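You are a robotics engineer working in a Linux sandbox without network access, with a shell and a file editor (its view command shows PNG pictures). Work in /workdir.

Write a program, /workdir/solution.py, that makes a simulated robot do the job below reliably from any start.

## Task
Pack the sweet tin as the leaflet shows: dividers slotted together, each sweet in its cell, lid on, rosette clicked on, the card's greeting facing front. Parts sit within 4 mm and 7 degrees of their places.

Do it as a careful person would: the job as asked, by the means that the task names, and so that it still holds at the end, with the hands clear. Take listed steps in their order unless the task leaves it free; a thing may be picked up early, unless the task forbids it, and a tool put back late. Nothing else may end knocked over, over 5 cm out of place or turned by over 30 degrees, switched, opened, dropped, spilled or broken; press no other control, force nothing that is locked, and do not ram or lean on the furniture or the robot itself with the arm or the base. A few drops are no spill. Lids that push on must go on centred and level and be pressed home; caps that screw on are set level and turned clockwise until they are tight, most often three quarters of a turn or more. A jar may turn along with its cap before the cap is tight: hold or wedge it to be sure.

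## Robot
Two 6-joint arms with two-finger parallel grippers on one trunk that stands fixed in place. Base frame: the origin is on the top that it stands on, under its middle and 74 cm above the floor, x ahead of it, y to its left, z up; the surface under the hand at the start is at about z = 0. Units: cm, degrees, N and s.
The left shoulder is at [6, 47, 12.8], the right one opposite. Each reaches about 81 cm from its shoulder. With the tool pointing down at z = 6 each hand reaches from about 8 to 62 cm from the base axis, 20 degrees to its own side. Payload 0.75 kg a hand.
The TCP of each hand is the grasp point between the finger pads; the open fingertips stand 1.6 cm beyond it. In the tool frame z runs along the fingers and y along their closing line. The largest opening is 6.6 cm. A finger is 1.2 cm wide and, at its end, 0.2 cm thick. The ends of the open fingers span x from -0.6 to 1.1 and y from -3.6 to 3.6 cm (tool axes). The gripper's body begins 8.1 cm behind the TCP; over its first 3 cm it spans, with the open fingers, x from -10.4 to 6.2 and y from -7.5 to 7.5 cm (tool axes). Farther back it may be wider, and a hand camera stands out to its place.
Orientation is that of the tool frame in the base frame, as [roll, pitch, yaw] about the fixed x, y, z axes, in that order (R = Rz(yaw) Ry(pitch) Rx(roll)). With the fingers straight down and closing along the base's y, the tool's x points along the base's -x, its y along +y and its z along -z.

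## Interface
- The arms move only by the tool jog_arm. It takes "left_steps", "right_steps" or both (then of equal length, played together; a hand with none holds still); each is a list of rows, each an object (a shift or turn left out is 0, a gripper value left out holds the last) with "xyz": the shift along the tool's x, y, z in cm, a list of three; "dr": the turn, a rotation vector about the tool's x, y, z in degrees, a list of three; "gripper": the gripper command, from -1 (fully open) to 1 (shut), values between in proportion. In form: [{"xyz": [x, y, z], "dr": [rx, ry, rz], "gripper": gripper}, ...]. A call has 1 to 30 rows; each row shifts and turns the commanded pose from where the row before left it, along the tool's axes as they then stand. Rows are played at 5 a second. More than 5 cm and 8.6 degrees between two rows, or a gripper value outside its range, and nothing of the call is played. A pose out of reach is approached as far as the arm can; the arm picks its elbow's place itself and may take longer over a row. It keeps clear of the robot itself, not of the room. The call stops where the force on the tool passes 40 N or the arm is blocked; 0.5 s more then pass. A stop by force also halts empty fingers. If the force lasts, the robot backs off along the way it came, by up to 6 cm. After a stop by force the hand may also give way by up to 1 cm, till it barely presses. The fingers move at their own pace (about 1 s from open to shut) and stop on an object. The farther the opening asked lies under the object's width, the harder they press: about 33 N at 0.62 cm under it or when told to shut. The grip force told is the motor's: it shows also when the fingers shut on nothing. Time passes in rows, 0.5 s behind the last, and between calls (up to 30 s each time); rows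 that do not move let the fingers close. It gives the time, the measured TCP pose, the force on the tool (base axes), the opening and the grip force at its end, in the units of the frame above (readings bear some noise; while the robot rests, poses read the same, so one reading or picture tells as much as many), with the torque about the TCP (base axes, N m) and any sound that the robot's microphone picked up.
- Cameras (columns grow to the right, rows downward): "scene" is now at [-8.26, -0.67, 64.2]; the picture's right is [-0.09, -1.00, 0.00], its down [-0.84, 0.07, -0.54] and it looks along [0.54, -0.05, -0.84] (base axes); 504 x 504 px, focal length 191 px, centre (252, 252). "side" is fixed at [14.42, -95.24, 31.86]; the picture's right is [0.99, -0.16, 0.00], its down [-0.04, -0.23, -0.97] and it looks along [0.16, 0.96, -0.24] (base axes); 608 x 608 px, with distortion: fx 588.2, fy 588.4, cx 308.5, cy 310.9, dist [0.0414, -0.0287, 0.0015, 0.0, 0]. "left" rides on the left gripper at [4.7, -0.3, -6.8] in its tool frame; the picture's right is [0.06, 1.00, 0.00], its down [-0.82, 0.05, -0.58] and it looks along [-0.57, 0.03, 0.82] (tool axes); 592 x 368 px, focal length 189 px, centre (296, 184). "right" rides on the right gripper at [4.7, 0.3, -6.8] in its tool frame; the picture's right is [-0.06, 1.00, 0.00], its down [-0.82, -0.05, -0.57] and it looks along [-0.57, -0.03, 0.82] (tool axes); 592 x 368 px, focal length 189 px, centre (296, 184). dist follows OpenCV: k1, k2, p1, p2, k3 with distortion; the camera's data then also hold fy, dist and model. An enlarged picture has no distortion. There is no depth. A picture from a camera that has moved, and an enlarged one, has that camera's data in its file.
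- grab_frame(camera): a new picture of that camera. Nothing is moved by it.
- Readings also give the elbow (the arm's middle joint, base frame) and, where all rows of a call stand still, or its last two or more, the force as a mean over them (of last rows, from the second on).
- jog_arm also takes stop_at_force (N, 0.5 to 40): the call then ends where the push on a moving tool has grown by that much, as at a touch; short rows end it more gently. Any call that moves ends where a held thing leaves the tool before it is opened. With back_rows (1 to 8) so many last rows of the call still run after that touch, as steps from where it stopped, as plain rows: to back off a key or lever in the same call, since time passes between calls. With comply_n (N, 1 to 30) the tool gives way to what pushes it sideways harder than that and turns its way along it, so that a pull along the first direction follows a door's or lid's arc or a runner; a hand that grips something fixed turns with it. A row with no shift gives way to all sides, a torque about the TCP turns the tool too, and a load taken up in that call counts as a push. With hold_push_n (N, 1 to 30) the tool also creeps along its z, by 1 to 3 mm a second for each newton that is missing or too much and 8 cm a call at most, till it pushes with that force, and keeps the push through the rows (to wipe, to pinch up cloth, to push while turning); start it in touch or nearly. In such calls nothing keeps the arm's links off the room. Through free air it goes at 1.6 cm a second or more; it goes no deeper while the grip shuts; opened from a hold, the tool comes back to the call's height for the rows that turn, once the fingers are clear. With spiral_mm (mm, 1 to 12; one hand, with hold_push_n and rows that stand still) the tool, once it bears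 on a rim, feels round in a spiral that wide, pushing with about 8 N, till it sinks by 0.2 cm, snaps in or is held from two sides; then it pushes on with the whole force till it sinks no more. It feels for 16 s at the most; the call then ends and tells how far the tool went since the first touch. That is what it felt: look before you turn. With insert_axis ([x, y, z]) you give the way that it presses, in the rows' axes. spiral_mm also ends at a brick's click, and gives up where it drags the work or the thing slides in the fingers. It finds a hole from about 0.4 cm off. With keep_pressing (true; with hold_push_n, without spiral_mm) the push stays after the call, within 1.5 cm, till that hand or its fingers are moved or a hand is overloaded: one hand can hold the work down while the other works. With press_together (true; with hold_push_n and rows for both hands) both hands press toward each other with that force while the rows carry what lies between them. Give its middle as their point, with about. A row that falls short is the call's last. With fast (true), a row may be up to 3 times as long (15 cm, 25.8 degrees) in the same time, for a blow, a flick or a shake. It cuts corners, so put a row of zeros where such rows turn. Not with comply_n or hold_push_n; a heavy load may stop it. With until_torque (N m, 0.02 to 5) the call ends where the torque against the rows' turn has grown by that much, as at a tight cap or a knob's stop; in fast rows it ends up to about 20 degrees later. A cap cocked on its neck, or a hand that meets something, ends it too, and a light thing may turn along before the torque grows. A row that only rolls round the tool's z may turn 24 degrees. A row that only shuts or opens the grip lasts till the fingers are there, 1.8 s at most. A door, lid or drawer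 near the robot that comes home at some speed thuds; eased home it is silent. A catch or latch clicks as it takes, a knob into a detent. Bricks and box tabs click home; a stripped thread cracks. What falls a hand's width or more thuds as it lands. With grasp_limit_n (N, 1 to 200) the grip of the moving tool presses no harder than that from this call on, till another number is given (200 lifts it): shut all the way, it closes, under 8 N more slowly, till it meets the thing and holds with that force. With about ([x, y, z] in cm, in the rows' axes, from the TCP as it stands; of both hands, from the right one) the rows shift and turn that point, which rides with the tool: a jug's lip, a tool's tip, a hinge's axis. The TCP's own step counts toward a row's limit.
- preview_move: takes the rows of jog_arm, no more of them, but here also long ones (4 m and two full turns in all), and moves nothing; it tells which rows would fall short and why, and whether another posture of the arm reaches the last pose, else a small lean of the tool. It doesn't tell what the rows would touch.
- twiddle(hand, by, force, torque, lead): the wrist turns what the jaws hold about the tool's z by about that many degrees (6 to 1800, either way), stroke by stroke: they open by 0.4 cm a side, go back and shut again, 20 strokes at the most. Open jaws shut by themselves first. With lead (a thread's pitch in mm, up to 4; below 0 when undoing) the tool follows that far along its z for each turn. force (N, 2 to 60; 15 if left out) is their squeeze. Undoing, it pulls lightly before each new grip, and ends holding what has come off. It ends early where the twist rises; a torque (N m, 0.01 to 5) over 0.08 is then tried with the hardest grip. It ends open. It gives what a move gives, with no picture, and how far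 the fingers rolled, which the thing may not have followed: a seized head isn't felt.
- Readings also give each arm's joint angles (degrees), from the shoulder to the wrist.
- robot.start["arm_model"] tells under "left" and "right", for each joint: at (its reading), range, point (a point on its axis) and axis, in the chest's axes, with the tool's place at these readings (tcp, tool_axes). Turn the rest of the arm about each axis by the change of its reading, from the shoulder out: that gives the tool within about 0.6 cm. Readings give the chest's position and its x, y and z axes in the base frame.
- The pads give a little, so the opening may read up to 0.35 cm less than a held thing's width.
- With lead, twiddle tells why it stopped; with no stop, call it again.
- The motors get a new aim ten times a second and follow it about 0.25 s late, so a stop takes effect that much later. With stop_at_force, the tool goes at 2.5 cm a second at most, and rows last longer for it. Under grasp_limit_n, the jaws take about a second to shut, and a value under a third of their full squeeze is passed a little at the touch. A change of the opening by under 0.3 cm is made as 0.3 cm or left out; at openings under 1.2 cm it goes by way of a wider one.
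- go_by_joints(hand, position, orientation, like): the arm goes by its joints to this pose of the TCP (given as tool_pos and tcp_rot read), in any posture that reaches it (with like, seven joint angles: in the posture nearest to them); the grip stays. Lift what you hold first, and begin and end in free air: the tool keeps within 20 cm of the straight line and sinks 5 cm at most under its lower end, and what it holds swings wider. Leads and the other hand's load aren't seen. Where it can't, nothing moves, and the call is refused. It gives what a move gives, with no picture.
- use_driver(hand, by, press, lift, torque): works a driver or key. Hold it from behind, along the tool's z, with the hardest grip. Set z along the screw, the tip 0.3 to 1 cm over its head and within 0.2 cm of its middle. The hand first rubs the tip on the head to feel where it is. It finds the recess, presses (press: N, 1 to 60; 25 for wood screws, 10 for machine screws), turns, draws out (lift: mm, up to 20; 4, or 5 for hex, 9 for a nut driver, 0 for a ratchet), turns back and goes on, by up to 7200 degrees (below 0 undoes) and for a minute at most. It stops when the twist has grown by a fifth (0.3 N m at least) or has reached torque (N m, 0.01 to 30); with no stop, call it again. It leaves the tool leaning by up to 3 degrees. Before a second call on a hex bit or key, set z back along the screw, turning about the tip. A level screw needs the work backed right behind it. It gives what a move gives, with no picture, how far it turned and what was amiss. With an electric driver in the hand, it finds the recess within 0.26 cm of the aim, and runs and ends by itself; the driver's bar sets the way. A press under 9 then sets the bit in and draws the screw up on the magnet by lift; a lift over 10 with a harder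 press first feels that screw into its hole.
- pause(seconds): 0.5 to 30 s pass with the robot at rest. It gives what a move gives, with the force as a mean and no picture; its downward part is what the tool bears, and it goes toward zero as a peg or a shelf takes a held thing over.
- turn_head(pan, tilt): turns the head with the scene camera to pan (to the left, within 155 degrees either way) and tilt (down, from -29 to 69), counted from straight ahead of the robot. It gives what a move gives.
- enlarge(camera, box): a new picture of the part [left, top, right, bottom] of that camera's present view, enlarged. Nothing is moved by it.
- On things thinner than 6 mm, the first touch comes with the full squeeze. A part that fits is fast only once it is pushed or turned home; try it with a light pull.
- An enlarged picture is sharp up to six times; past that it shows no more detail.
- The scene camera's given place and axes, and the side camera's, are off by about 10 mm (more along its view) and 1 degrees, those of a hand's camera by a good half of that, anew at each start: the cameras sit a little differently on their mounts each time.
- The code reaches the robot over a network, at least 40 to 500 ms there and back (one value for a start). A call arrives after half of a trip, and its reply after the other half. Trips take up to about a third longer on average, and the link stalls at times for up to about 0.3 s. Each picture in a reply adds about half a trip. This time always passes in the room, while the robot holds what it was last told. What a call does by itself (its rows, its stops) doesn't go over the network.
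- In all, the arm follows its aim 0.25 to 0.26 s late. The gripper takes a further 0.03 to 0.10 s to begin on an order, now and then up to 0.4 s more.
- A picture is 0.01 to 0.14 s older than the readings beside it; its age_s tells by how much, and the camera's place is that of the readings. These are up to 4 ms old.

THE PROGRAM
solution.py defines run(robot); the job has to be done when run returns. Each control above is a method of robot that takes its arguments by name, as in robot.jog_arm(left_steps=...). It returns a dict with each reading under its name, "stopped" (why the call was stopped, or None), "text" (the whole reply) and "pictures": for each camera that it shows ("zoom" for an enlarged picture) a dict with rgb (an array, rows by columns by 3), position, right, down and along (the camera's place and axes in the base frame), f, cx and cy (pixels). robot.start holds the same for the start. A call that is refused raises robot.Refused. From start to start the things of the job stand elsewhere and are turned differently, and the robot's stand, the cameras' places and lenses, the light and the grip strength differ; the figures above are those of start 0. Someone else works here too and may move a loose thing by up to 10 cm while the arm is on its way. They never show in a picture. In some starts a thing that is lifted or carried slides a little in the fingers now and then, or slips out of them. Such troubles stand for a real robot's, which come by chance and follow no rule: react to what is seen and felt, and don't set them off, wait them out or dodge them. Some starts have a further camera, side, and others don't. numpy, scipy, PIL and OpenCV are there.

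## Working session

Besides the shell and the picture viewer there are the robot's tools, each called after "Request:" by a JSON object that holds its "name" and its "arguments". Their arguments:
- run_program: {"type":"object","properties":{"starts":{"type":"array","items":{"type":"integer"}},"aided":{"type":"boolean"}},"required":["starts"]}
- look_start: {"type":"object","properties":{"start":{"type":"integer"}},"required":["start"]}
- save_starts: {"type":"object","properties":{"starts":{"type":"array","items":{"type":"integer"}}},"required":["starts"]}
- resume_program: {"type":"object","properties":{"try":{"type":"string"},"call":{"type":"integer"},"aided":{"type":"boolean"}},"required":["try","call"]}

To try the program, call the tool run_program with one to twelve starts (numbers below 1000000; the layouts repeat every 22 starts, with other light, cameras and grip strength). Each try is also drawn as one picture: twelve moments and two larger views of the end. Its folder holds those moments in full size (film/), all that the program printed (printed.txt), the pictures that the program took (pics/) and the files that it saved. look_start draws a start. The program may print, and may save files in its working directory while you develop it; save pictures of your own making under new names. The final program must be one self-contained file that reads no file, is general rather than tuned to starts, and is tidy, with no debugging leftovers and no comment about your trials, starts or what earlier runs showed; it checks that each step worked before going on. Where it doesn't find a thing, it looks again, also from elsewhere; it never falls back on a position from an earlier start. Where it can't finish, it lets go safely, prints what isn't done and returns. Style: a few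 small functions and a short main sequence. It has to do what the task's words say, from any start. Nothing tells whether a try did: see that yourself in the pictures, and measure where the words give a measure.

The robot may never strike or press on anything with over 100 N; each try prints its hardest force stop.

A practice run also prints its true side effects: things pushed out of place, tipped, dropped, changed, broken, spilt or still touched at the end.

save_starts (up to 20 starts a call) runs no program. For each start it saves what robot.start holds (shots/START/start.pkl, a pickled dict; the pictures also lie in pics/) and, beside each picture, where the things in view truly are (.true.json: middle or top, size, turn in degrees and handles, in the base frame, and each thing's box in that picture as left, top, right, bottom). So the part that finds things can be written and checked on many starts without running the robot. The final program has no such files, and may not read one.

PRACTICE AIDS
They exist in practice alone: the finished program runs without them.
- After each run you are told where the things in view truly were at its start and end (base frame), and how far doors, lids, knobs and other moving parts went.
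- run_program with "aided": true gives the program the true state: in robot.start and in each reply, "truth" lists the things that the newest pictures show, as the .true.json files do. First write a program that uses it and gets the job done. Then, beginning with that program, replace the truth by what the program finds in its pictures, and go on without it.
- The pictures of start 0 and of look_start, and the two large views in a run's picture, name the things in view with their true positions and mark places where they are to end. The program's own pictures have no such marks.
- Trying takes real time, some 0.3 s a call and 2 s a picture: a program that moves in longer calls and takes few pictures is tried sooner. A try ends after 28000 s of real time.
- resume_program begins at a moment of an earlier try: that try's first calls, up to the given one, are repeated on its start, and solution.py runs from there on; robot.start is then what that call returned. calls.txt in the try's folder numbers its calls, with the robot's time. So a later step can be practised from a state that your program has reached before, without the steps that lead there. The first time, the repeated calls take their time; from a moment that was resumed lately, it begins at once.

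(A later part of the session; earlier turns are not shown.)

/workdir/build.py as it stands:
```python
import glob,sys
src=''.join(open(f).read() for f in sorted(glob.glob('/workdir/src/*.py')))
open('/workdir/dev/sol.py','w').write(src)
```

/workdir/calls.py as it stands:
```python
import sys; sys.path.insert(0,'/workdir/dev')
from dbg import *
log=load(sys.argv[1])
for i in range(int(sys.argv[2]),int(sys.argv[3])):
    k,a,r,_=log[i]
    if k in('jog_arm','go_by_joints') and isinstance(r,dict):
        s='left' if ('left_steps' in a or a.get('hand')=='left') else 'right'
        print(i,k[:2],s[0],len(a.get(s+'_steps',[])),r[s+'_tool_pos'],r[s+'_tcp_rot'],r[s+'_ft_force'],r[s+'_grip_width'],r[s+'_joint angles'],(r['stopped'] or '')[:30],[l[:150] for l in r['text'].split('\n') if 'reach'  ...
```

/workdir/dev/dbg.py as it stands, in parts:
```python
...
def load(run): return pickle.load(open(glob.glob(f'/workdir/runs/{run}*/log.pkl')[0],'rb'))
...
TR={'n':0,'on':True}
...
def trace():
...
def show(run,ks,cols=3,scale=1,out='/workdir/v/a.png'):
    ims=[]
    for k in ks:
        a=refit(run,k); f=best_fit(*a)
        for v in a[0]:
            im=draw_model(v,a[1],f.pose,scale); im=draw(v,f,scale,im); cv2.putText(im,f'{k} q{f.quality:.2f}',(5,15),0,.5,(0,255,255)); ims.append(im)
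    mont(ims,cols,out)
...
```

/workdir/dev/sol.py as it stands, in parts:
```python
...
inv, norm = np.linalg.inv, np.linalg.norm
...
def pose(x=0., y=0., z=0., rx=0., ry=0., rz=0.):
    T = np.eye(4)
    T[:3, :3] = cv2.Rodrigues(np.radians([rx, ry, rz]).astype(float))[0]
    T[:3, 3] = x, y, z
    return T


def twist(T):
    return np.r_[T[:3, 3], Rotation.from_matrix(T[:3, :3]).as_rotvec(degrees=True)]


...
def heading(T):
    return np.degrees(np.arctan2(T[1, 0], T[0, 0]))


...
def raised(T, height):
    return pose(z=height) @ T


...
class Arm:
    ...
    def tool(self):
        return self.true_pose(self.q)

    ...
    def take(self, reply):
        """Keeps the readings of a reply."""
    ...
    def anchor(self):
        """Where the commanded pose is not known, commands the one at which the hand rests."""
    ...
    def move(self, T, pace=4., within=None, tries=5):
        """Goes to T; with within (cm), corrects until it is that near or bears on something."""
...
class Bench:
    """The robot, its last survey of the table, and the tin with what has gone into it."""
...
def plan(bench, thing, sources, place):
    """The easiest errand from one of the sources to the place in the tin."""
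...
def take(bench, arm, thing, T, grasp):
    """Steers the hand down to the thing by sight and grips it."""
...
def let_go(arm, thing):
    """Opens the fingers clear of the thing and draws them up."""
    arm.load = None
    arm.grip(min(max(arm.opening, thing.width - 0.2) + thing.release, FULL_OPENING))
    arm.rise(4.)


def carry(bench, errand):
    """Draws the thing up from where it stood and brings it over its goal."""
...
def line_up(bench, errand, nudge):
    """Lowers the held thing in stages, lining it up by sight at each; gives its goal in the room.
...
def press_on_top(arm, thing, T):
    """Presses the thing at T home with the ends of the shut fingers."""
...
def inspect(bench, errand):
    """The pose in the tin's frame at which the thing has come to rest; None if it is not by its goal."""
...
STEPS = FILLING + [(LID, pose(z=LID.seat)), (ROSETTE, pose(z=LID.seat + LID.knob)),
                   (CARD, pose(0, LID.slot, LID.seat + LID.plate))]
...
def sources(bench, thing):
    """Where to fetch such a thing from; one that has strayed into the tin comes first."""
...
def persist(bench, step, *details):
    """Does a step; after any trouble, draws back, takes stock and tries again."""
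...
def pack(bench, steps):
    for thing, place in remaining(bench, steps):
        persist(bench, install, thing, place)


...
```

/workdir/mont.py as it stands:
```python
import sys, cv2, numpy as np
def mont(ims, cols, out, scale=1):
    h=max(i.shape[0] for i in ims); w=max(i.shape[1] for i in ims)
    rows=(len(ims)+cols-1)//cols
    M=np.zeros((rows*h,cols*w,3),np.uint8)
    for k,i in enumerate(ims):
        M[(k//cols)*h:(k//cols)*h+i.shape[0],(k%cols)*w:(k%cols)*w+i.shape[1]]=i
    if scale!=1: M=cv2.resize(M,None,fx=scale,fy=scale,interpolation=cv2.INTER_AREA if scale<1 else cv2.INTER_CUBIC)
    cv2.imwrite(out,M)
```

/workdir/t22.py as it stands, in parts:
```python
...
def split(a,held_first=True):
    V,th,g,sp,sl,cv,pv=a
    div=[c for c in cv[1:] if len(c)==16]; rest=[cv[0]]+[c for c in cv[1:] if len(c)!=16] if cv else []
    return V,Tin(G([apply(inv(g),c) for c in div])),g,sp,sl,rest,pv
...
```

```bash
cd /workdir && cat > t7.py <<'E'
import pickle,glob,sys,numpy as np
for d in sorted(glob.glob('runs/03[6-9]_*')+glob.glob('runs/04*')):
    try: log=pickle.load(open(d+'/log.pkl','rb'))
    except Exception: continue
    for i,(k,a,r,_) in enumerate(log):
        if k=='jog_arm' and 'spiral_mm' in a:
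            s='left' if 'left_steps' in a else 'right'
            j=i-1
            while s+'_tool_pos' not in log[j][2]: j-=1
            p=log[j][2]
            t=[l for l in r['text'].split('\n') if not l.startswith(('left_','right_','time','chest','head'))]
            print(d[5:],i,s,'dt %.1f'%(r['time']-p['time']),'d',np.round(np.subtract(r[s+'_tool_pos'],p[s+'_tool_pos']),2),'F0',p[s+'_ft_force'],'F',r[s+'_ft_force'],'w',p[s+'_grip_width'],r[s+'_grip_width'],'|',' '.join(t)[:330])
E
python t7.py; grep -h -B7 -A4 '^pressed.*' runs/044_start105/printed.txt | tail -22 | cut -c1-200
```

```text
036_start25 908 right dt 6.1 d [ 0.06 -0.02 -0.94] F0 [-1.6, -3.6, -2.6] F [-0.7, -1.3, -0.6] w 3.09 3.02 | right joints allow a turn about the tool's z of: [180.0, -170.0] the right tool went since the first touch: [0.02, -0.17, -0.87] heard: snap stopped in row 15 (right hand): it sank and bears again, or is held from two sides; the commanded pose is now the measured one
039_start70 1061 right dt 4.9 d [-0.04  0.04 -0.87] F0 [-0.1, -0.8, -0.9] F [1.7, 6.4, 4.1] w 3.04 3.04 | right joints allow a turn about the tool's z of: [170.0, -170.0] the right tool went since the first touch: [-0.07, -0.09, -0.84] heard: snap stopped in row 15 (right hand): it sank and bears again, or is held from two sides; the commanded pose is now the measured one
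039_start74 899 right dt 3.9 d [-0.04  0.24 -1.3 ] F0 [0.1, -0.5, -1.4] F [2.7, 6.9, 3.9] w 3.03 3.03 | right joints allow a turn about the tool's z of: [170.0, -170.0] the right tool went since the first touch: [-0.05, 0.11, -1.04] heard: snap stopped in row 15 (right hand): it sank and bears again, or is held from two sides; the commanded pose is now the measured one
039_start75 1195 right dt 7.9 d [ 0.12  0.02 -3.36] F0 [0.4, -0.4, 0.8] F [1.1, 2.9, 4.9] w 3.1 2.64 | right joints allow a turn about the tool's z of: [180.0, -160.0] the right tool went since the first touch: [0.02, -0.06, -2.96] heard: snap stopped in row 15 (right hand): it sank and bears again, or is held from two sides; the commanded pose is now the measured one
040_start71 1059 right dt 5.6 d [ 0.08  0.05 -0.87] F0 [0.0, 0.8, -0.9] F [0.6, 4.4, 5.9] w 3.09 3.02 | right joints allow a turn about the tool's z of: [170.0, -170.0] the right tool went since the first touch: [-0.02, -0.14, -0.83] heard: snap stopped in row 15 (right hand): it sank and bears again, or is held from two sides; the commanded pose is now the measured one
040_start79 1215 right dt 5.5 d [ 0.    0.15 -0.95] F0 [-1.5, -4.0, -2.9] F [2.1, 8.6, 7.7] w 3.1 3.05 | right joints allow a turn about the tool's z of: [170.0, -170.0] the right tool went since the first touch: [-0.03, 0.03, -0.84] heard: snap stopped in row 15 (right hand): it sank and bears again, or is held from two sides; the commanded pose is now the measured one
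040_start84 926 right dt 5.9 d [ 0.08  0.6  -2.73] F0 [1.7, 5.8, 0.0] F [-0.1, 1.9, 0.2] w 3.04 2.61 | right joints allow a turn about the tool's z of: [170.0, -170.0] the right tool went since the first touch: [0.14, 0.5, -2.16] heard: snap stopped in row 15 (right hand): it sank and bears again, or is held from two sides; the commanded pose is now the measured one
040_start91 905 right dt 3.4 d [ 0.08  0.3  -0.67] F0 [-0.3, 0.8, -0.8] F [-0.5, -2.2, -0.8] w 3.08 3.04 | right joints allow a turn about the tool's z of: [180.0, -160.0] the right tool went since the first touch: [0.04, 0.2, -0.15] heard: snap stopped in row 15 (right hand): it sank and bears again, or is held from two sides; the commanded pose is now the measured one
041_start83 1060 right dt 5.3 d [ 0.01  0.   -0.77] F0 [-1.6, -3.2, -0.6] F [0.2, 3.8, 4.3] w 3.08 3.03 | right joints allow a turn about the tool's z of: [180.0, -170.0] the right tool went since the first touch: [-0.06, -0.17, -0.73] stopped in row 15 (right hand): it sank and bears again, or is held from two sides; the commanded pose is now the measured one
041_start88 944 right dt 3.6 d [-0.11  0.12 -0.99] F0 [1.0, 0.0, -1.3] F [1.9, 5.2, 3.7] w 3.07 3.02 | right joints allow a turn about the tool's z of: [170.0, -170.0] the right tool went since the first touch: [-0.12, 0.03, -0.81] heard: snap stopped in row 14 (right hand): it sank and bears again, or is held from two sides; the commanded pose is now the measured one
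041_start89 923 right dt 3.6 d [-0.06  0.22 -0.81] F0 [0.3, -0.7, -1.4] F [1.6, 6.5, 5.9] w 3.08 3.04 | right joints allow a turn about the tool's z of: [180.0, -170.0] the right tool went since the first touch: [-0.05, 0.1, -0.71] heard: snap stopped in row 14 (right hand): it sank and bears again, or is held from two sides; the commanded pose is now the measured one
041_start97 1147 right dt 5.7 d [ 0.21  0.67 -2.89] F0 [2.4, 7.9, 1.2] F [0.6, 2.3, 2.8] w 3.06 2.65 | right joints allow a turn about the tool's z of: [180.0, -160.0] the right tool went since the first touch: [0.1, 0.57, -2.28] heard: snap stopped in row 15 (right hand): it sank and bears again, or is held from two sides; the commanded pose is now the measured one
044_start104 1789 right dt 4.9 d [ 0.06  0.02 -0.93] F0 [1.3, 5.4, 0.3] F [0.6, 3.5, 5.0] w 3.08 3.04 | right joints allow a turn about the tool's z of: [170.0, -170.0] the right tool went since the first touch: [0.04, -0.02, -0.78] heard: snap stopped in row 15 (right hand): it sank and bears again, or is held from two sides; the commanded pose is now the measured one
044_start105 1383 right dt 13.5 d [ 0.45  1.16 -1.06] F0 [0.2, 3.0, 0.7] F [2.1, 3.2, -0.7] w 3.1 3.04 | right joints allow a turn about the tool's z of: [170.0, -170.0] the right tool went since the first touch: [0.45, 1.06, -0.98] stopped in row 15 (right hand): it sank and bears again, or is held from two sides; the commanded pose is now the measured one
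044_start106 1423 right dt 7.6 d [-0.02  0.13 -1.13] F0 [-1.5, -5.0, -3.3] F [0.5, 1.6, 0.9] w 3.12 3.04 | right joints allow a turn about the tool's z of: [170.0, -170.0] the right tool went since the first touch: [-0.06, -0.08, -0.9] heard: snap stopped in row 15 (right hand): it sank and bears again, or is held from two sides; the commanded pose is now the measured one
  #682 tin under the lid q0.90 w0.86 n434 d [-0.06  0.01  0.    0.05 -0.23 -0.09]
  #683 lid q0.75 w0.58 n165 d [-0.11 -0.03 -0.02  0.18 -0.07  0.05]
stage 1 miss [-0.07 -0.03 -0.01  0.35 -0.02  0.03] held [  -0.18   -0.19   -3.32    0.23   -0.17 -135.23]
down [ 0.1   0.17  0.23 -0.05  0.    0.05] [0.9, -0.6, -2.0]
pressed [-0.21  0.28 -0.05  0.68  1.52 -0.25] 
  #684 lid q0.79 w0.67 n194 d [-0.15  0.08 -0.1   0.79 -1.07 -0.48]
inspect lid 0.79 [0.78 0.67] [-0.15  0.08 -0.1   0.79 -1.07 -0.48]
STATE s18 call 1332 time 1930.5
  #685 scene rosette q0.99 n80 [ 26.93 -41.96   0.02  -0.  ]
--
  #695 closed tin q0.78 w0.63 n214 d [-0.03  0.    0.08 -0.12 -0.65  0.18]
  #696 rosette q0.76 w0.71 n285 d [ 0.02 -0.02 -0.09  0.   -0.    0.  ]
stage 0 miss [-0.01 -0.04 -0.04 -0.04 -0.01 -0.14] held [-0.45  0.01 -2.05 -0.02  0.05  0.19]
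  #697 closed tin q0.80 w0.64 n217 d [-0.04 -0.    0.08 -0.05 -0.66 -0.16]
  #698 rosette q0.78 w0.59 n280 d [ 0.01 -0.01  0.01  0.   -0.    0.  ]
stage 1 miss [-0.07 -0.01  0.09  0.11 -0.02  0.22] held [-0.44 -0.   -2.04 -0.02  0.05  0.19]
down [ 0.07 -0.03  0.73  0.1  -0.22  0.17] [0.2, 3.0, 0.7]
pressed [ 1.42 -0.12 -0.23  0.96 -0.71  0.02] 
  #699 closed tin q0.79 w0.67 n191 d [-0.06  0.22 -0.22  0.47 -0.47  0.23]
  #700 rosette q0.69 w0.49 n193 d [ 1.42  0.08 -5.63 -0.    0.    0.  ]
inspect rosette 0.69 [0.96 0.49] [ 1.42  0.08 -5.63 -0.    0.    0.  ]
plan rosette right 612.27 [20.73  0.97  0.97 -0.   -0.   74.43] [20.42 -0.42  6.6   0.    0.   74.43] [ 0. -0.  0.]
```

```bash
cd /workdir && cat > t8.py <<'E'
import sys; sys.path.insert(0,'dev')
from dbg import *
show('044_start105',[697,698,699,700],cols=3,scale=1)
E
python t8.py; python calls.py 044_start105 1372 1392 | cut -c1-220
```

```text
1374 jo r 7 [19.53, -1.13, 9.4] [-177.3, 0.2, -104.6] [1.6, 5.0, 0.1] 3.1 [74.7, 26.5, 0.0, 78.2, -2.7, 75.0, -0.1]  []
1375 jo r 5 [19.62, -1.1, 9.85] [-177.2, 0.7, -104.6] [0.1, 1.0, 0.5] 3.1 [74.7, 26.1, 0.0, 78.0, -2.9, 75.2, -0.1]  []
1376 jo r 5 [19.6, -1.06, 9.82] [-177.3, 0.7, -104.8] [-1.1, -4.4, -2.4] 3.1 [74.7, 26.2, 0.0, 78.0, -2.8, 75.2, 0.1]  []
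1377 jo r 5 [19.65, -0.94, 9.68] [-176.9, 0.4, -104.8] [0.6, 1.9, 0.1] 3.1 [74.8, 26.7, 0.0, 77.4, -3.2, 75.5, 0.3]  []
1378 jo r 5 [19.56, -0.99, 9.79] [-177.3, 0.7, -104.7] [-0.6, -0.3, -1.2] 3.1 [74.7, 26.2, 0.0, 77.9, -2.8, 75.2, 0.1]  []
1379 jo r 5 [19.56, -1.04, 9.76] [-177.2, 0.6, -104.7] [0.9, 2.4, 0.2] 3.1 [74.7, 26.3, 0.0, 77.9, -2.9, 75.2, 0.1]  []
1382 jo r 6 [19.61, -0.92, 9.21] [-177.2, 0.8, -104.7] [0.2, 3.0, 0.7] 3.1 [74.7, 26.7, 0.0, 78.4, -2.9, 74.2, 0.2]  []
1383 jo r 15 [20.06, 0.24, 8.15] [-178.2, 1.9, -104.8] [2.1, 3.2, -0.7] 3.04 [74.1, 28.9, 0.0, 76.8, -1.8, 72.5, -0.6] stopped in row 15 (right hand) []
1384 go r 0 [20.05, 0.22, 8.17] [-178.2, 1.9, -104.8] [-0.2, -1.9, -1.5] 3.04 [74.1, 28.8, 0.0, 76.8, -1.8, 72.5, -0.6]  []
1385 jo r 2 [20.05, 0.21, 8.19] [-178.2, 1.8, -104.8] [-0.5, -2.4, -2.4] 4.22 [74.1, 28.8, 0.0, 76.7, -1.8, 72.6, -0.6]  []
1386 jo r 10 [20.04, 0.1, 12.09] [-178.2, 1.7, -105.3] [0.7, -0.8, -0.5] 4.22 [74.1, 27.0, 0.0, 72.1, -1.8, 79.2, -0.2]  []
1387 jo r 2 [20.05, 0.12, 12.12] [-178.2, 1.7, -105.3] [-0.2, -0.5, -1.3] 0.0 [74.1, 27.0, 0.0, 72.1, -1.8, 79.2, -0.2]  []
1388 jo r 7 [19.58, -1.12, 11.34] [-177.2, 1.5, -105.4] [2.0, 7.5, 1.7] 0.0 [74.7, 24.8, 0.0, 77.2, -2.9, 76.6, 0.7]  []
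1389 jo r 15 [19.73, -0.9, 8.94] [-177.3, 3.7, -105.2] [-3.5, -9.7, 31.5] 0.0 [74.5, 25.0, 0.0, 81.7, -2.9, 69.7, 0.7]  []
1390 go r 0 [19.73, -0.89, 8.94] [-177.3, 3.7, -105.2] [-0.9, -1.6, -2.2] 0.0 [74.5, 25.0, 0.0, 81.7, -2.9, 69.7, 0.7]  []
1391 jo r 10 [19.73, -1.05, 12.79] [-177.2, 3.5, -105.4] [-0.6, 0.2, -1.7] 0.0 [74.6, 23.1, 0.0, 77.1, -2.9, 76.3, 0.5]  []
```

View /workdir/v/a.png

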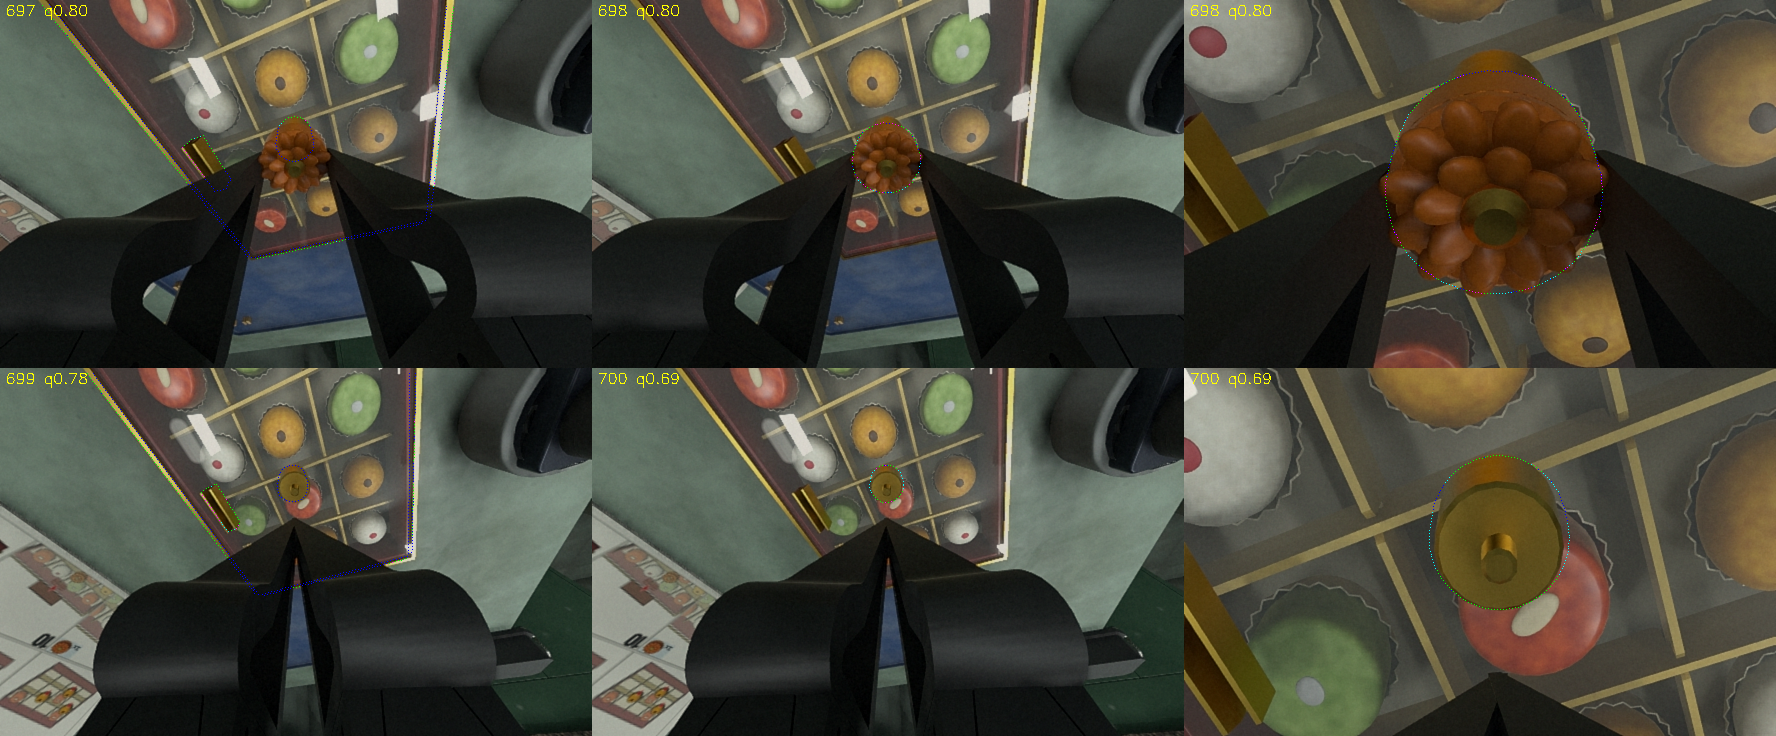

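```bash
cd /workdir && cat > dev/exp.py <<'E'
from dbg import *
def main(robot):
    trace(); TR['on']=False
    b=Bench(robot); persist(b,get_ready); b.packed=[]
    pack(b,STEPS[-3:-2]); save=len(robot.log)
    thing,place=STEPS[-2]
    e=b.errand=plan(b,thing,sources(b,thing),place); arm=e.arm
    take(b,arm,thing,e.source,e.grasp); carry(b,e); arm.heard=''
    goal=line_up(b,e,0)
    R=np.eye(4); R[:3,:3]=pose(rz=heading(arm.tool@pose(rz=90))-90)[:3,:3]; R[:3,3]=goal[:3,3]; G=inv(R)@goal
    print('PROBE')
    for dx,dy in [(0,0),(.15,0),(-.15,0),(0,.15),(0,-.15),(.3,0),(-.3,0),(0,.3),(0,-.3),(.45,0),(-.45,0),(0,.45),(0,-.45),(0,0)]:
        g=R@pose(dx,dy)@G
        arm.move(raised(g,1.2)@inv(arm.load),.6,.07); a=(inv(R)@arm.tool@arm.load)[:3,3]; f0=np.array(arm.reply[arm.side+'_ft_force'])
        arm.move(raised(g,.3)@inv(arm.load),.6); c=(inv(R)@arm.tool@arm.load)[:3,3]
        print('P',(dx,dy),a,c,np.array(arm.reply[arm.side+'_ft_force']),arm.opening,arm.heard)
        if 'snap' in arm.heard: break
        arm.move(raised(g,1.4)@inv(arm.load),.6)
    else:
        old=arm.load; goal=line_up(b,e,0); print('moved in hand',twist(inv(old)@arm.load),'goal',(inv(R)@goal)[:3,3])
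        arm.move(raised(goal,.3)@inv(arm.load),.6); print('P',(inv(goal)@arm.tool@arm.load)[:3,3])
        for force in (6,10,14,18,22):
            arm.command=None; arm.take(robot.jog_arm(**{arm.side+'_steps':[{}]*8},hold_push_n=force))
            print('F',force,(inv(R)@arm.tool@arm.load)[:3,3],arm.reply[arm.side+'_ft_force'],arm.opening,arm.heard)
            if 'snap' in arm.heard: break
        arm.anchor()
    let_go(arm,thing)
    if 'snap' not in arm.heard: press_on_top(arm,thing,b.tin@e.goal); print('top',arm.heard)
    inspect(b,e)
    print('-'*2400)
E
python build.py
```

```text
(no output)
```

Request:
{"name": "run_program", "arguments": {"starts": [105,84,97,83]}}

```text
start 105: the program ran to its end; ended at 417 s after 278 calls; force stops 0; side effects: none; picture: runs/045_start105/film.png
truly, at the start (base frame, cm): sweet tin middle [37.8, -4.3, 2.3], turned -86.0 degrees; long divider middle [42.8, 25.5, 1.6], turned -90.0 degrees; long divider middle [46.3, 25.5, 1.6], turned -90.0 degrees; short divider middle [20.3, -28.0, 1.6], turned -90.0 degrees; short divider middle [23.7, -28.0, 1.6], turned -90.0 degrees; short divider middle [27.1, -28.0, 1.6], turned -90.0 degrees; carrot barfi middle [26.4, 37.6, 2.1], turned 96.0 degrees; pista peda middle [7.4, 30.3, 1.7], turned 103.0 degrees; coconut laddoo middle [21.8, 15.0, 2.1], turned 98.0 degrees; carrot barfi middle [9.3, 23.4, 1.7], turned -6.0 degrees; besan laddoo middle [19.5, 37.3, 2.1], turned -176.0 degrees; carrot barfi middle [35.8, 36.0, 2.1], turned 51.0 degrees; besan laddoo middle [22.5, 31.1, 2.1], turned 92.0 degrees; pista peda middle [28.7, 28.7, 2.1], turned 50.0 degrees; coconut laddoo middle [28.8, 15.0, 2.1], turned 4.0 degrees; besan laddoo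 middle [35.8, 29.0, 2.1], turned 98.0 degrees
truly, at the end (base frame, cm): sweet tin middle [19.6, -2.0, 2.3], turned -91.0 degrees; long divider middle [42.8, 25.5, 1.6], turned -90.0 degrees; long divider middle [46.3, 25.5, 1.6], turned -90.0 degrees; short divider middle [20.3, -28.0, 1.6], turned -90.0 degrees; short divider middle [23.7, -28.0, 1.6], turned -90.0 degrees; short divider middle [27.1, -28.0, 1.6], turned -90.0 degrees; carrot barfi middle [26.4, 37.6, 2.1], turned 96.0 degrees; pista peda middle [7.4, 30.3, 1.7], turned 103.0 degrees; coconut laddoo middle [21.8, 15.0, 2.1], turned 98.0 degrees; carrot barfi middle [9.3, 23.4, 1.7], turned -6.0 degrees; besan laddoo middle [19.5, 37.3, 2.1], turned -176.0 degrees; carrot barfi middle [35.8, 36.0, 2.1], turned 51.0 degrees; besan laddoo middle [22.5, 31.1, 2.1], turned 92.0 degrees; pista peda middle [28.7, 28.7, 2.1], turned 50.0 degrees; coconut laddoo middle [28.8, 15.0, 2.1], turned 4.0 degrees; besan laddoo middle [35.8, 29.0, 2.1], turned 98.0 degrees
] [0.3, 1.1, 8.3] 3.04 snap
inspect rosette 0.88 [0.86 0.87] [-0.01  0.08 -0.11  0.   -0.    0.  ]
--------------------------------------------------------------------------------------------------------------------------------------------------------------------------------------------------------------------------------------------------------------------------------------------------------------------------------------------------------------------------------------------------------------------------------------------------------------------------------------------------------------------------------------------------------------------------------------------------------------------------------------------------------------------------------------------------------------------------------------------------------------------------------------------------------------------------------------------------------------------------------------------------------------------------------------------------------------------------------------------------------------------------------------------------------------------------------------------------------------------------------------------------------------------------------------------------------------------------------------------------------------------------------------------------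----------------------------------------------------------------------------------------------------------------------------------------------------------------------------------------------------------------------------------------------------------------------------------------------------------------------------------------------------------------------------------------------------------------------------------------------------------------------------------------------------------------------------------------------------------------------------------------------------------------------------------------------------------------------------------------------------------------------------------------------------------------------------------------------------------------------------------------------------------------------------------------------------------------------------------------------------------------------------------------------------------------------------------------------------------------------------------------------------------------------------------------------------------------------------------------------

start 84: the program crashed; ended at 268 s after 198 calls; force stops 0; side effects: sw laddoo0 is still touched; picture: runs/045_start84/film.png
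truly, at the start (base frame, cm): sweet tin middle [42.4, 1.3, 2.3], turned -90.0 degrees; long divider middle [38.5, 39.8, 1.6], turned 0.0 degrees; long divider middle [38.5, 43.3, 1.6], turned 0.0 degrees; short divider middle [25.3, -23.0, 1.6], turned -90.0 degrees; short divider middle [28.7, -23.0, 1.6], turned -90.0 degrees; short divider middle [32.1, -23.0, 1.6], turned -90.0 degrees; carrot barfi middle [11.6, 32.8, 1.7], turned 25.0 degrees; pista peda middle [19.3, 40.1, 1.7], turned -85.0 degrees; coconut laddoo middle [49.0, 18.8, 2.1], turned -172.0 degrees; carrot barfi middle [28.0, 25.8, 2.1], turned -78.0 degrees; besan laddoo middle [19.3, 24.2, 1.7], turned -109.0 degrees; carrot barfi middle [28.0, 32.8, 2.1], turned 141.0 degrees; besan laddoo middle [35.3, 21.3, 2.1], turned 52.0 degrees; pista peda middle [42.0, 25.8, 2.1], turned -31.0 degrees; coconut laddoo middle [49.0, 25.8, 2.1], turned 94.0 degrees; besan laddoo middle [35.0, 32.8, 2.1], turned -172.0 degrees
truly, at the end (base frame, cm): sweet tin middle [19.8, 0.7, 2.3], turned -89.0 degrees; long divider middle [38.5, 39.8, 1.6], turned 0.0 degrees; long divider middle [38.5, 43.3, 1.6], turned 0.0 degrees; short divider middle [25.3, -23.0, 1.6], turned -90.0 degrees; short divider middle [28.7, -23.0, 1.6], turned -90.0 degrees; short divider middle [32.1, -23.0, 1.6], turned -90.0 degrees; carrot barfi middle [11.6, 32.8, 1.7], turned 25.0 degrees; pista peda middle [19.3, 40.1, 1.7], turned -85.0 degrees; coconut laddoo middle [49.0, 18.8, 2.1], turned -172.0 degrees; carrot barfi middle [28.0, 25.8, 2.1], turned -78.0 degrees; besan laddoo middle [20.0, 0.2, 9.1], turned -127.0 degrees; carrot barfi middle [28.0, 32.8, 2.1], turned 141.0 degrees; besan laddoo middle [35.3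, 21.3, 2.1], turned 52.0 degrees; pista peda middle [42.0, 25.8, 2.1], turned -31.0 degrees; coconut laddoo middle [49.0, 25.8, 2.1], turned 94.0 degrees; besan laddoo middle [35.0, 32.8, 2.1], turned -172.0 degrees
  -0.    -0.   -90.56] [ 19.89   0.45   3.6    0.     0.   -89.82] [  -0.   -0. -135.]
took lid 2.07 [ 0.16  0.09  0.01 -0.08  0.18  0.29]
stage 0 miss [ 0.06  0.06  1.34 -0.18 -0.69  0.12] held [  -0.26   -0.01   -3.09   -0.18   -0.45 -134.55]
stage 0 miss [ 0.04 -0.03  0.01 -0.31  0.08  0.33] held [  -0.26   -0.01   -3.09   -0.24   -0.42 -134.55]
stage 1 miss [-0.05 -0.01 -0.01  0.11 -0.05 -0.04] held [  -0.26   -0.01   -3.09   -0.22   -0.41 -134.57]
down [-0.02 -0.    0.32  0.09  0.16 -0.04] [-0.2, 1.7, 2.6]
pressed [-0.31  0.15 -0.1   0.96  2.44 -0.1 ] 
inspect lid 0.92 [0.88 0.89] [-0.08  0.03  0.08 -0.29 -0.57 -0.02]
plan rosette left 1.8 [ 19.52  23.93   1.43   0.     0.   -60.  ] [ 19.87   0.42   6.6    0.     0.   -74.85] [ 0. -0.  0.]
took rosette 3.35 [ 0.09 -0.09 -0.18 -0.03  0.09  0.22]
stage 0 miss [ 0.1  -0.47  1.54  0.09  0.21 -0.64] held [-0.31  0.   -2.15 -0.03 -0.09  0.22]
stage 0 miss [-0.1   0.13  0.03  0.04  0.09 -0.26] held [-0.31  0.   -2.15 -0.03 -0.09  0.22]
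stage 1 miss [ 0.56  0.05  1.01  0.09 -1.67  0.  ] held [-0.38  0.01 -2.12 -0.03 -0.09  0.22]
stage 1 miss [ 0.53  0.03  1.02  0.07 -1.6  -0.04] held [-0.39  0.   -2.11 -0.03 -0.09  0.22]
stage 1 miss [ 0.46  0.03  1.04  0.02 -1.7   0.03] held [-0.38  0.01 -2.11 -0.03 -0.09  0.22]
stage 1 miss [ 0.41  0.01  1.04  0.06 -1.62 -0.15] held [-0.37  0.   -2.12 -0.03 -0.09  0.22]
stage 1 miss [ 0.32  0.02  1.05  0.12 -1.37 -0.07] held [-0.35  0.   -2.12 -0.03 -0.09  0.22]
stage 1 miss [ 0.48  0.01  1.03 -0.11 -1.86  0.04] held [-0.35  0.01 -2.12 -0.03 -0.09  0.22]
stage 1 miss [ 0.46 -0.    1.03  0.12 -1.8   0.13] held [-0.36  0.01 -2.11 -0.03 -0.09  0.22]
stage 1 miss [ 0.44 -0.01  1.05 -0.06 -1.84 -0.1 ] held [-0.36  0.01 -2.11 -0.03 -0.09  0.22]
stage 1 miss [ 0.44 -0.02  1.03  0.14 -1.85 -0.16] held [-0.36  0.01 -2.12 -0.03 -0.09  0.22]
stage 1 miss [ 0.41 -0.02  1.05 -0.1  -1.76  0.08] held [-0.36  0.   -2.11 -0.03 -0.09  0.22]
Traceback (most recent call last):
  File "solution.py", line 6, in run
    try: exp.main(robot)
         ~~~~~~~~^^^^^^^
  File "/workdir/dev/exp.py", line 9, in main
    goal=line_up(b,e,0)
  File "/workdir/dev/sol.py", line 1250, in line_up
    raise Trouble('the %s does not line up' % thing.name)
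sol.Trouble: the rosette does not line up

start 97: the program crashed; ended at 304 s after 219 calls; force stops 0; side effects: sw laddoo2 is still touched; picture: runs/045_start97/film.png
truly, at the start (base frame, cm): sweet tin middle [37.0, -2.7, 2.3], turned -89.0 degrees; long divider middle [42.8, 25.5, 1.6], turned -90.0 degrees; long divider middle [46.3, 25.5, 1.6], turned -90.0 degrees; short divider middle [20.3, -28.0, 1.6], turned -90.0 degrees; short divider middle [23.7, -28.0, 1.6], turned -90.0 degrees; short divider middle [27.1, -28.0, 1.6], turned -90.0 degrees; carrot barfi middle [9.8, 34.0, 1.7], turned -23.0 degrees; pista peda middle [28.7, 21.3, 2.1], turned -40.0 degrees; coconut laddoo middle [21.8, 15.0, 2.1], turned 98.0 degrees; carrot barfi middle [9.4, 21.4, 1.7], turned 88.0 degrees; besan laddoo middle [22.2, 27.6, 2.1], turned 7.0 degrees; carrot barfi middle [35.8, 36.0, 2.1], turned 51.0 degrees; besan laddoo middle [28.2, 36.4, 2.1], turned -22.0 degrees; pista peda middle [20.7, 36.7, 2.1], turned -27.0 degrees; coconut laddoo middle [28.8, 15.0, 2.1], turned 4.0 degrees; besan laddoo middle [35.8, 29.0, 2.1], turned 98.0 degrees
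truly, at the end (base frame, cm): sweet tin middle [20.5, -1.8, 2.3], turned -90.0 degrees; long divider middle [42.8, 25.5, 1.6], turned -90.0 degrees; long divider middle [46.3, 25.5, 1.6], turned -90.0 degrees; short divider middle [20.3, -28.0, 1.6], turned -90.0 degrees; short divider middle [23.7, -28.0, 1.6], turned -90.0 degrees; short divider middle [27.1, -28.0, 1.6], turned -90.0 degrees; carrot barfi middle [9.8, 34.0, 1.7], turned -23.0 degrees; pista peda middle [28.7, 21.3, 2.1], turned -40.0 degrees; coconut laddoo middle [21.8, 15.0, 2.1], turned 98.0 degrees; carrot barfi middle [9.4, 21.4, 1.7], turned 88.0 degrees; besan laddoo middle [22.2, 27.6, 2.1], turned 7.0 degrees; carrot barfi middle [35.8, 36.0, 2.1], turned 51.0 degrees; besan laddoo middle [28.2, 36.4, 2.1], turned -22.0 degrees; pista peda middle [20.7, 36.7, 2.1], turned -27.0 degrees; coconut laddoo middle [28.8, 15.0, 2.1], turned 4.0 degrees; besan laddoo middle [20.5, -2.0, 9.1], turned 52.0 degrees
-3.14   -0.5     1.06 -135.34]
stage 0 miss [ 0.04  0.03 -0.    0.73  0.14 -1.41] held [  -0.43   -0.04   -3.18   -0.02    0.13 -136.81]
stage 0 miss [ 0.11  0.03 -0.13 -0.75 -0.33  1.37] held [  -0.47   -0.02   -3.14   -0.5     1.04 -135.33]
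stage 0 miss [ 0.08 -0.07 -0.01 -0.07 -0.1   0.01] held [  -0.47   -0.02   -3.14   -0.55    1.02 -135.33]
stage 1 miss [ 0.06 -0.09  0.02  0.15  0.02  0.1 ] held [  -0.47   -0.02   -3.15   -0.53    1.   -135.31]
down [-0.09 -0.01  0.32  0.08  0.32 -0.02] [-0.4, -1.0, -3.1]
pressed [-0.36  0.15 -0.18  0.53  1.77  0.05] 
inspect lid 0.96 [0.91 0.94] [-0.09  0.03  0.05 -0.62 -0.55  0.12]
plan rosette left 1.8 [ 35.14  30.24   1.42   0.    -0.   -30.  ] [ 19.9   -0.91   6.6    0.     0.   -74.5 ] [ 0. -0.  0.]
took rosette 3.31 [-0.03  0.08 -0.19 -0.01 -0.3  -0.02]
stage 0 miss [ 0.26 -0.14  1.25  0.2   0.32 -0.19] held [-0.37 -0.01 -2.11 -0.01  0.3  -0.02]
stage 0 miss [-0.11  0.06 -0.05 -0.1   0.16  0.03] held [-0.39 -0.   -2.09 -0.01  0.3  -0.02]
stage 1 miss [ 0.44  0.01  1.04  0.28 -1.7   0.04] held [-0.35  0.02 -2.21 -0.01  0.3  -0.02]
stage 1 miss [ 0.39  0.03  1.04  0.03 -1.5  -0.  ] held [-0.32  0.02 -2.23 -0.01  0.3  -0.02]
stage 1 miss [ 0.41  0.    1.04  0.26 -1.61  0.19] held [-0.33  0.02 -2.22 -0.01  0.3  -0.02]
stage 1 miss [ 0.31  0.01  1.04  0.05 -1.35 -0.05] held [-0.29  0.02 -2.21 -0.01  0.3  -0.02]
stage 1 miss [ 0.3   0.01  1.05 -0.02 -1.46  0.29] held [-0.31  0.02 -2.2  -0.01  0.3  -0.02]
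stage 1 miss [ 0.3  -0.01  1.05  0.29 -1.62  0.06] held [-0.29  0.02 -2.22 -0.01  0.3  -0.02]
stage 1 miss [ 0.28  0.01  1.05 -0.25 -1.61  0.12] held [-0.29  0.02 -2.21 -0.01  0.3  -0.02]
stage 1 miss [ 0.27 -0.02  1.04  0.2  -1.65  0.22] held [-0.28  0.02 -2.22 -0.01  0.3  -0.02]
stage 1 miss [ 0.28 -0.01  1.05 -0.01 -1.41 -0.15] held [-0.3   0.02 -2.2  -0.01  0.3  -0.02]
stage 1 miss [ 0.25 -0.03  1.05  0.13 -1.45  0.15] held [-0.28  0.02 -2.21 -0.01  0.3  -0.02]
Traceback (most recent call last):
  File "solution.py", line 6, in run
    try: exp.main(robot)
         ~~~~~~~~^^^^^^^
  File "/workdir/dev/exp.py", line 9, in main
    goal=line_up(b,e,0)
  File "/workdir/dev/sol.py", line 1250, in line_up
    raise Trouble('the %s does not line up' % thing.name)
sol.Trouble: the rosette does not line up

start 83: the program ran to its end; ended at 409 s after 271 calls; force stops 0; side effects: none; picture: runs/045_start83/film.png
truly, at the start (base frame, cm): sweet tin middle [37.8, -4.3, 2.3], turned -86.0 degrees; long divider middle [42.8, 25.5, 1.6], turned -90.0 degrees; long divider middle [46.3, 25.5, 1.6], turned -90.0 degrees; short divider middle [20.3, -28.0, 1.6], turned -90.0 degrees; short divider middle [23.7, -28.0, 1.6], turned -90.0 degrees; short divider middle [27.1, -28.0, 1.6], turned -90.0 degrees; carrot barfi middle [26.4, 37.6, 2.1], turned 96.0 degrees; pista peda middle [7.5, 30.3, 1.7], turned 102.0 degrees; coconut laddoo middle [21.8, 15.0, 2.1], turned 98.0 degrees; carrot barfi middle [9.3, 23.4, 1.7], turned -6.0 degrees; besan laddoo middle [19.5, 37.3, 2.1], turned -176.0 degrees; carrot barfi middle [35.8, 36.0, 2.1], turned 51.0 degrees; besan laddoo middle [22.5, 31.1, 2.1], turned 92.0 degrees; pista peda middle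 [28.7, 28.7, 2.1], turned 50.0 degrees; coconut laddoo middle [28.8, 15.0, 2.1], turned 4.0 degrees; besan laddoo middle [35.8, 29.0, 2.1], turned 98.0 degrees
truly, at the end (base frame, cm): sweet tin middle [22.0, -1.6, 2.3], turned -90.0 degrees; long divider middle [42.8, 25.5, 1.6], turned -90.0 degrees; long divider middle [46.3, 25.5, 1.6], turned -90.0 degrees; short divider middle [20.3, -28.0, 1.6], turned -90.0 degrees; short divider middle [23.7, -28.0, 1.6], turned -90.0 degrees; short divider middle [27.1, -28.0, 1.6], turned -90.0 degrees; carrot barfi middle [26.4, 37.6, 2.1], turned 96.0 degrees; pista peda middle [7.5, 30.3, 1.7], turned 102.0 degrees; coconut laddoo middle [21.8, 15.0, 2.1], turned 98.0 degrees; carrot barfi middle [9.3, 23.4, 1.7], turned -6.0 degrees; besan laddoo middle [19.5, 37.3, 2.1], turned -176.0 degrees; carrot barfi middle [35.8, 36.0, 2.1], turned 51.0 degrees; besan laddoo middle [22.5, 31.1, 2.1], turned 92.0 degrees; pista peda middle [28.7, 28.7, 2.1], turned 50.0 degrees; coconut laddoo middle [28.8, 15.0, 2.1], turned 4.0 degrees; besan laddoo middle [35.8, 29.0, 2.1], turned 98.0 degrees
 [0.2, -0.5, 5.7] 3.03 snap
inspect rosette 0.89 [0.86 0.89] [ 0.02  0.07 -0.1  -0.   -0.    0.  ]
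------------------------------------------------------------------------------------------------------------------------------------------------------------------------------------------------------------------------------------------------------------------------------------------------------------------------------------------------------------------------------------------------------------------------------------------------------------------------------------------------------------------------------------------------------------------------------------------------------------------------------------------------------------------------------------------------------------------------------------------------------------------------------------------------------------------------------------------------------------------------------------------------------------------------------------------------------------------------------------------------------------------------------------------------------------------------------------------------------------------------------------------------------------------------------------------------------------------------------------------------------------------------------------------------------------------------------------------------------------------------------------------------------------------------------------------------------------------------------------------------------------------------------------------------------------------------------------------------------------------------------------------------------------------------------------------------------------------------------------------------------------------------------------------------------------------------------------------------------------------------------------------------------------------------------------------------------------------------------------------------------------------------------------------------------------------------------------------------------------------------------------------------------------------------------------------------------------------------------------------------------------------------------------------------------------------------------------------------------------------------------------------------------------------------------------------------------------------------------------------------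
```

```bash
cd /workdir; for n in 105 83; do sed -n '/plan rosette/,$p' runs/045_start$n/printed.txt | grep -v '^---' | cut -c1-150; done
```

```text
plan rosette right 1.81 [ 26.91 -41.98   0.06   0.     0.    15.  ] [20.24 -0.41  6.6   0.    0.   74.17] [ 0. -0.  0.]
took rosette 3.1 [-0.    0.02  0.04 -0.16  0.06 -0.15]
stage 0 miss [-0.15  0.05  1.22  0.04 -0.29 -0.14] held [-0.35 -0.01 -2.11 -0.16 -0.06 -0.15]
stage 0 miss [-0.05 -0.01  0.01  0.09  0.07  0.27] held [-0.36 -0.   -2.1  -0.16 -0.06 -0.15]
stage 1 miss [ 0.   -0.07  0.05  0.13 -0.03  0.1 ] held [-0.35 -0.01 -2.1  -0.16 -0.06 -0.15]
PROBE
P (0, 0) [ 0.05 -0.02  1.21] [-0.05  0.01  0.49] [-0.4 -3.3 -1.9] 3.1 
P (0.15, 0) [0.17 0.02 1.18] [0.07 0.01 0.59] [2.2 5.5 4.8] 3.1 
P (-0.15, 0) [-0.13 -0.01  1.38] [-0.14 -0.05  0.7 ] [0.4 2.1 1. ] 3.1 
P (0, 0.15) [0.01 0.16 1.16] [0.03 0.08 0.55] [-0.5 -1.9  0.1] 3.1 
P (0, -0.15) [-0.05 -0.12  1.24] [-0.03 -0.04  0.36] [ 0.1 -2.3 -1.1] 3.1 
P (0.3, 0) [0.34 0.01 1.2 ] [0.3  0.04 0.69] [ 0.2 -0.9 -0.2] 3.07 
P (-0.3, 0) [-0.26 -0.03  1.16] [-0.26 -0.01  0.7 ] [0.8 1.  0.3] 3.04 
P (0, 0.3) [-0.04  0.33  1.2 ] [0.12 0.28 0.66] [2.  2.4 5.9] 3.04 
P (0, -0.3) [ 0.01 -0.32  1.26] [ 0.12 -0.32  0.67] [0.9 2.3 3.1] 3.04 
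P (0.45, 0) [0.54 0.   1.28] [0.55 0.03 0.62] [ 0.2 -0.3  0.5] 3.04 
P (-0.45, 0) [-0.44 -0.01  1.26] [-0.45  0.01  0.71] [2.2 7.8 8.5] 3.04 
P (0, 0.45) [-0.03  0.49  1.17] [0.08 0.45 0.65] [1.3 4.2 6.1] 3.04 
P (0, -0.45) [-0.01 -0.41  1.23] [ 0.08 -0.43  0.66] [0.6 2.5 3.5] 3.04 
P (0, 0) [0.05 0.04 1.19] [ 0.06 -0.01  0.44] [1.5 3.8 0.9] 3.04 
stage 0 miss [ 0.1   0.02 -1.03  0.04 -0.14  0.14] held [-0.41 -0.   -2.03 -0.16 -0.06 -0.15]
stage 0 miss [-0.02  0.01 -0.04 -0.16  0.2  -0.05] held [-0.42 -0.   -2.02 -0.16 -0.06 -0.15]
stage 1 miss [ 0.03 -0.02  0.07 -0.02 -0.27 -0.09] held [-0.4   0.   -2.03 -0.16 -0.06 -0.15]
moved in hand [-0.05  0.01  0.07 -0.   -0.   -0.  ] goal [-0.07 -0.    0.02]
P [ 0.01 -0.01  0.33]
F 6 [ 0.    0.   -0.08] [0.3, 1.1, 8.3] 3.04 snap
inspect rosette 0.88 [0.86 0.87] [-0.01  0.08 -0.11  0.   -0.    0.  ]
plan rosette right 1.81 [ 24.25 -42.42   0.12   0.    -0.    15.  ] [20.01 -0.56  6.6   0.    0.   74.49] [ 0. -0.  0.]
took rosette 3.08 [ 0.06 -0.02 -0.11  0.07 -0.16  0.14]
stage 0 miss [-0.31  0.03  1.28 -0.36 -0.72 -0.11] held [-0.32 -0.04 -2.22  0.07  0.16  0.14]
stage 0 miss [-0.04  0.02  0.05  0.03 -0.07  0.  ] held [-0.34 -0.04 -2.21  0.07  0.16  0.14]
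stage 1 miss [ 0.02 -0.    0.05  0.06 -0.26 -0.04] held [-0.32 -0.04 -2.21  0.07  0.16  0.14]
PROBE
P (0, 0) [0.01 0.01 1.14] [-0.03  0.01  0.2 ] [ 0.6  0.9 -2. ] 3.08 
P (0.15, 0) [ 0.11 -0.01  1.2 ] [0.07 0.01 0.09] [-0.5 -0.2  0.1] 3.08 
P (-0.15, 0) [-0.11 -0.03  1.12] [-0.01  0.03  0.16] [-1.7 -4.7 -2.8] 3.07 
P (0, 0.15) [0.14 0.16 1.44] [-0.03  0.02  0.28] [ 0.7  1.6 -0.2] 3.06 
P (0, -0.15) [ 0.01 -0.2   1.24] [ 0.21 -0.26  0.63] [0.5 3.3 0.3] 3.06 
P (0.3, 0) [0.31 0.03 1.26] [ 0.27 -0.01  0.51] [-0.9 -3.4 -2.1] 3.06 
P (-0.3, 0) [-0.34 -0.05  1.22] [-0.33  0.03  0.68] [-0.5 -1.6 -1.4] 3.03 
P (0, 0.3) [-0.08  0.33  1.28] [-0.15  0.36  0.66] [0.4 5.5 1.2] 3.03 
P (0, -0.3) [ 0.04 -0.27  1.29] [ 0.09 -0.27  0.62] [-0.5 -3.  -0.3] 3.03 
P (0.45, 0) [ 0.43 -0.05  1.21] [0.35 0.   0.53] [-0.1 -0.4 -0.3] 3.03 
P (-0.45, 0) [-0.38  0.02  1.33] [-0.34  0.02  0.65] [ 1.1  1.9 -0.2] 3.03 
P (0, 0.45) [-0.02  0.43  1.35] [0.05 0.43 0.65] [0.4 0.2 1.8] 3.03 
P (0, -0.45) [ 0.06 -0.44  1.19] [ 0.25 -0.47  0.61] [ 1.5 -2.3 -0.8] 3.03 
P (0, 0) [ 0.01 -0.02  1.26] [ 0.09 -0.    0.17] [0.9 3.  0.2] 3.03 
stage 0 miss [ 0.11 -0.02 -0.86  0.05 -0.15 -0.03] held [-0.37 -0.02 -2.09  0.07  0.16  0.14]
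stage 0 miss [ 0.01  0.   -0.06 -0.08 -0.16  0.09] held [-0.38 -0.02 -2.1   0.07  0.16  0.14]
stage 1 miss [ 0.01  0.01  0.05 -0.04  0.04 -0.16] held [-0.37 -0.02 -2.1   0.07  0.16  0.14]
moved in hand [-0.05  0.02  0.11  0.   -0.    0.  ] goal [ 0.01  0.   -0.01]
P [0.03 0.02 0.33]
F 6 [ 0.05  0.04 -0.08] [0.2, -0.5, 5.7] 3.03 snap
inspect rosette 0.89 [0.86 0.89] [ 0.02  0.07 -0.1  -0.   -0.    0.  ]
```

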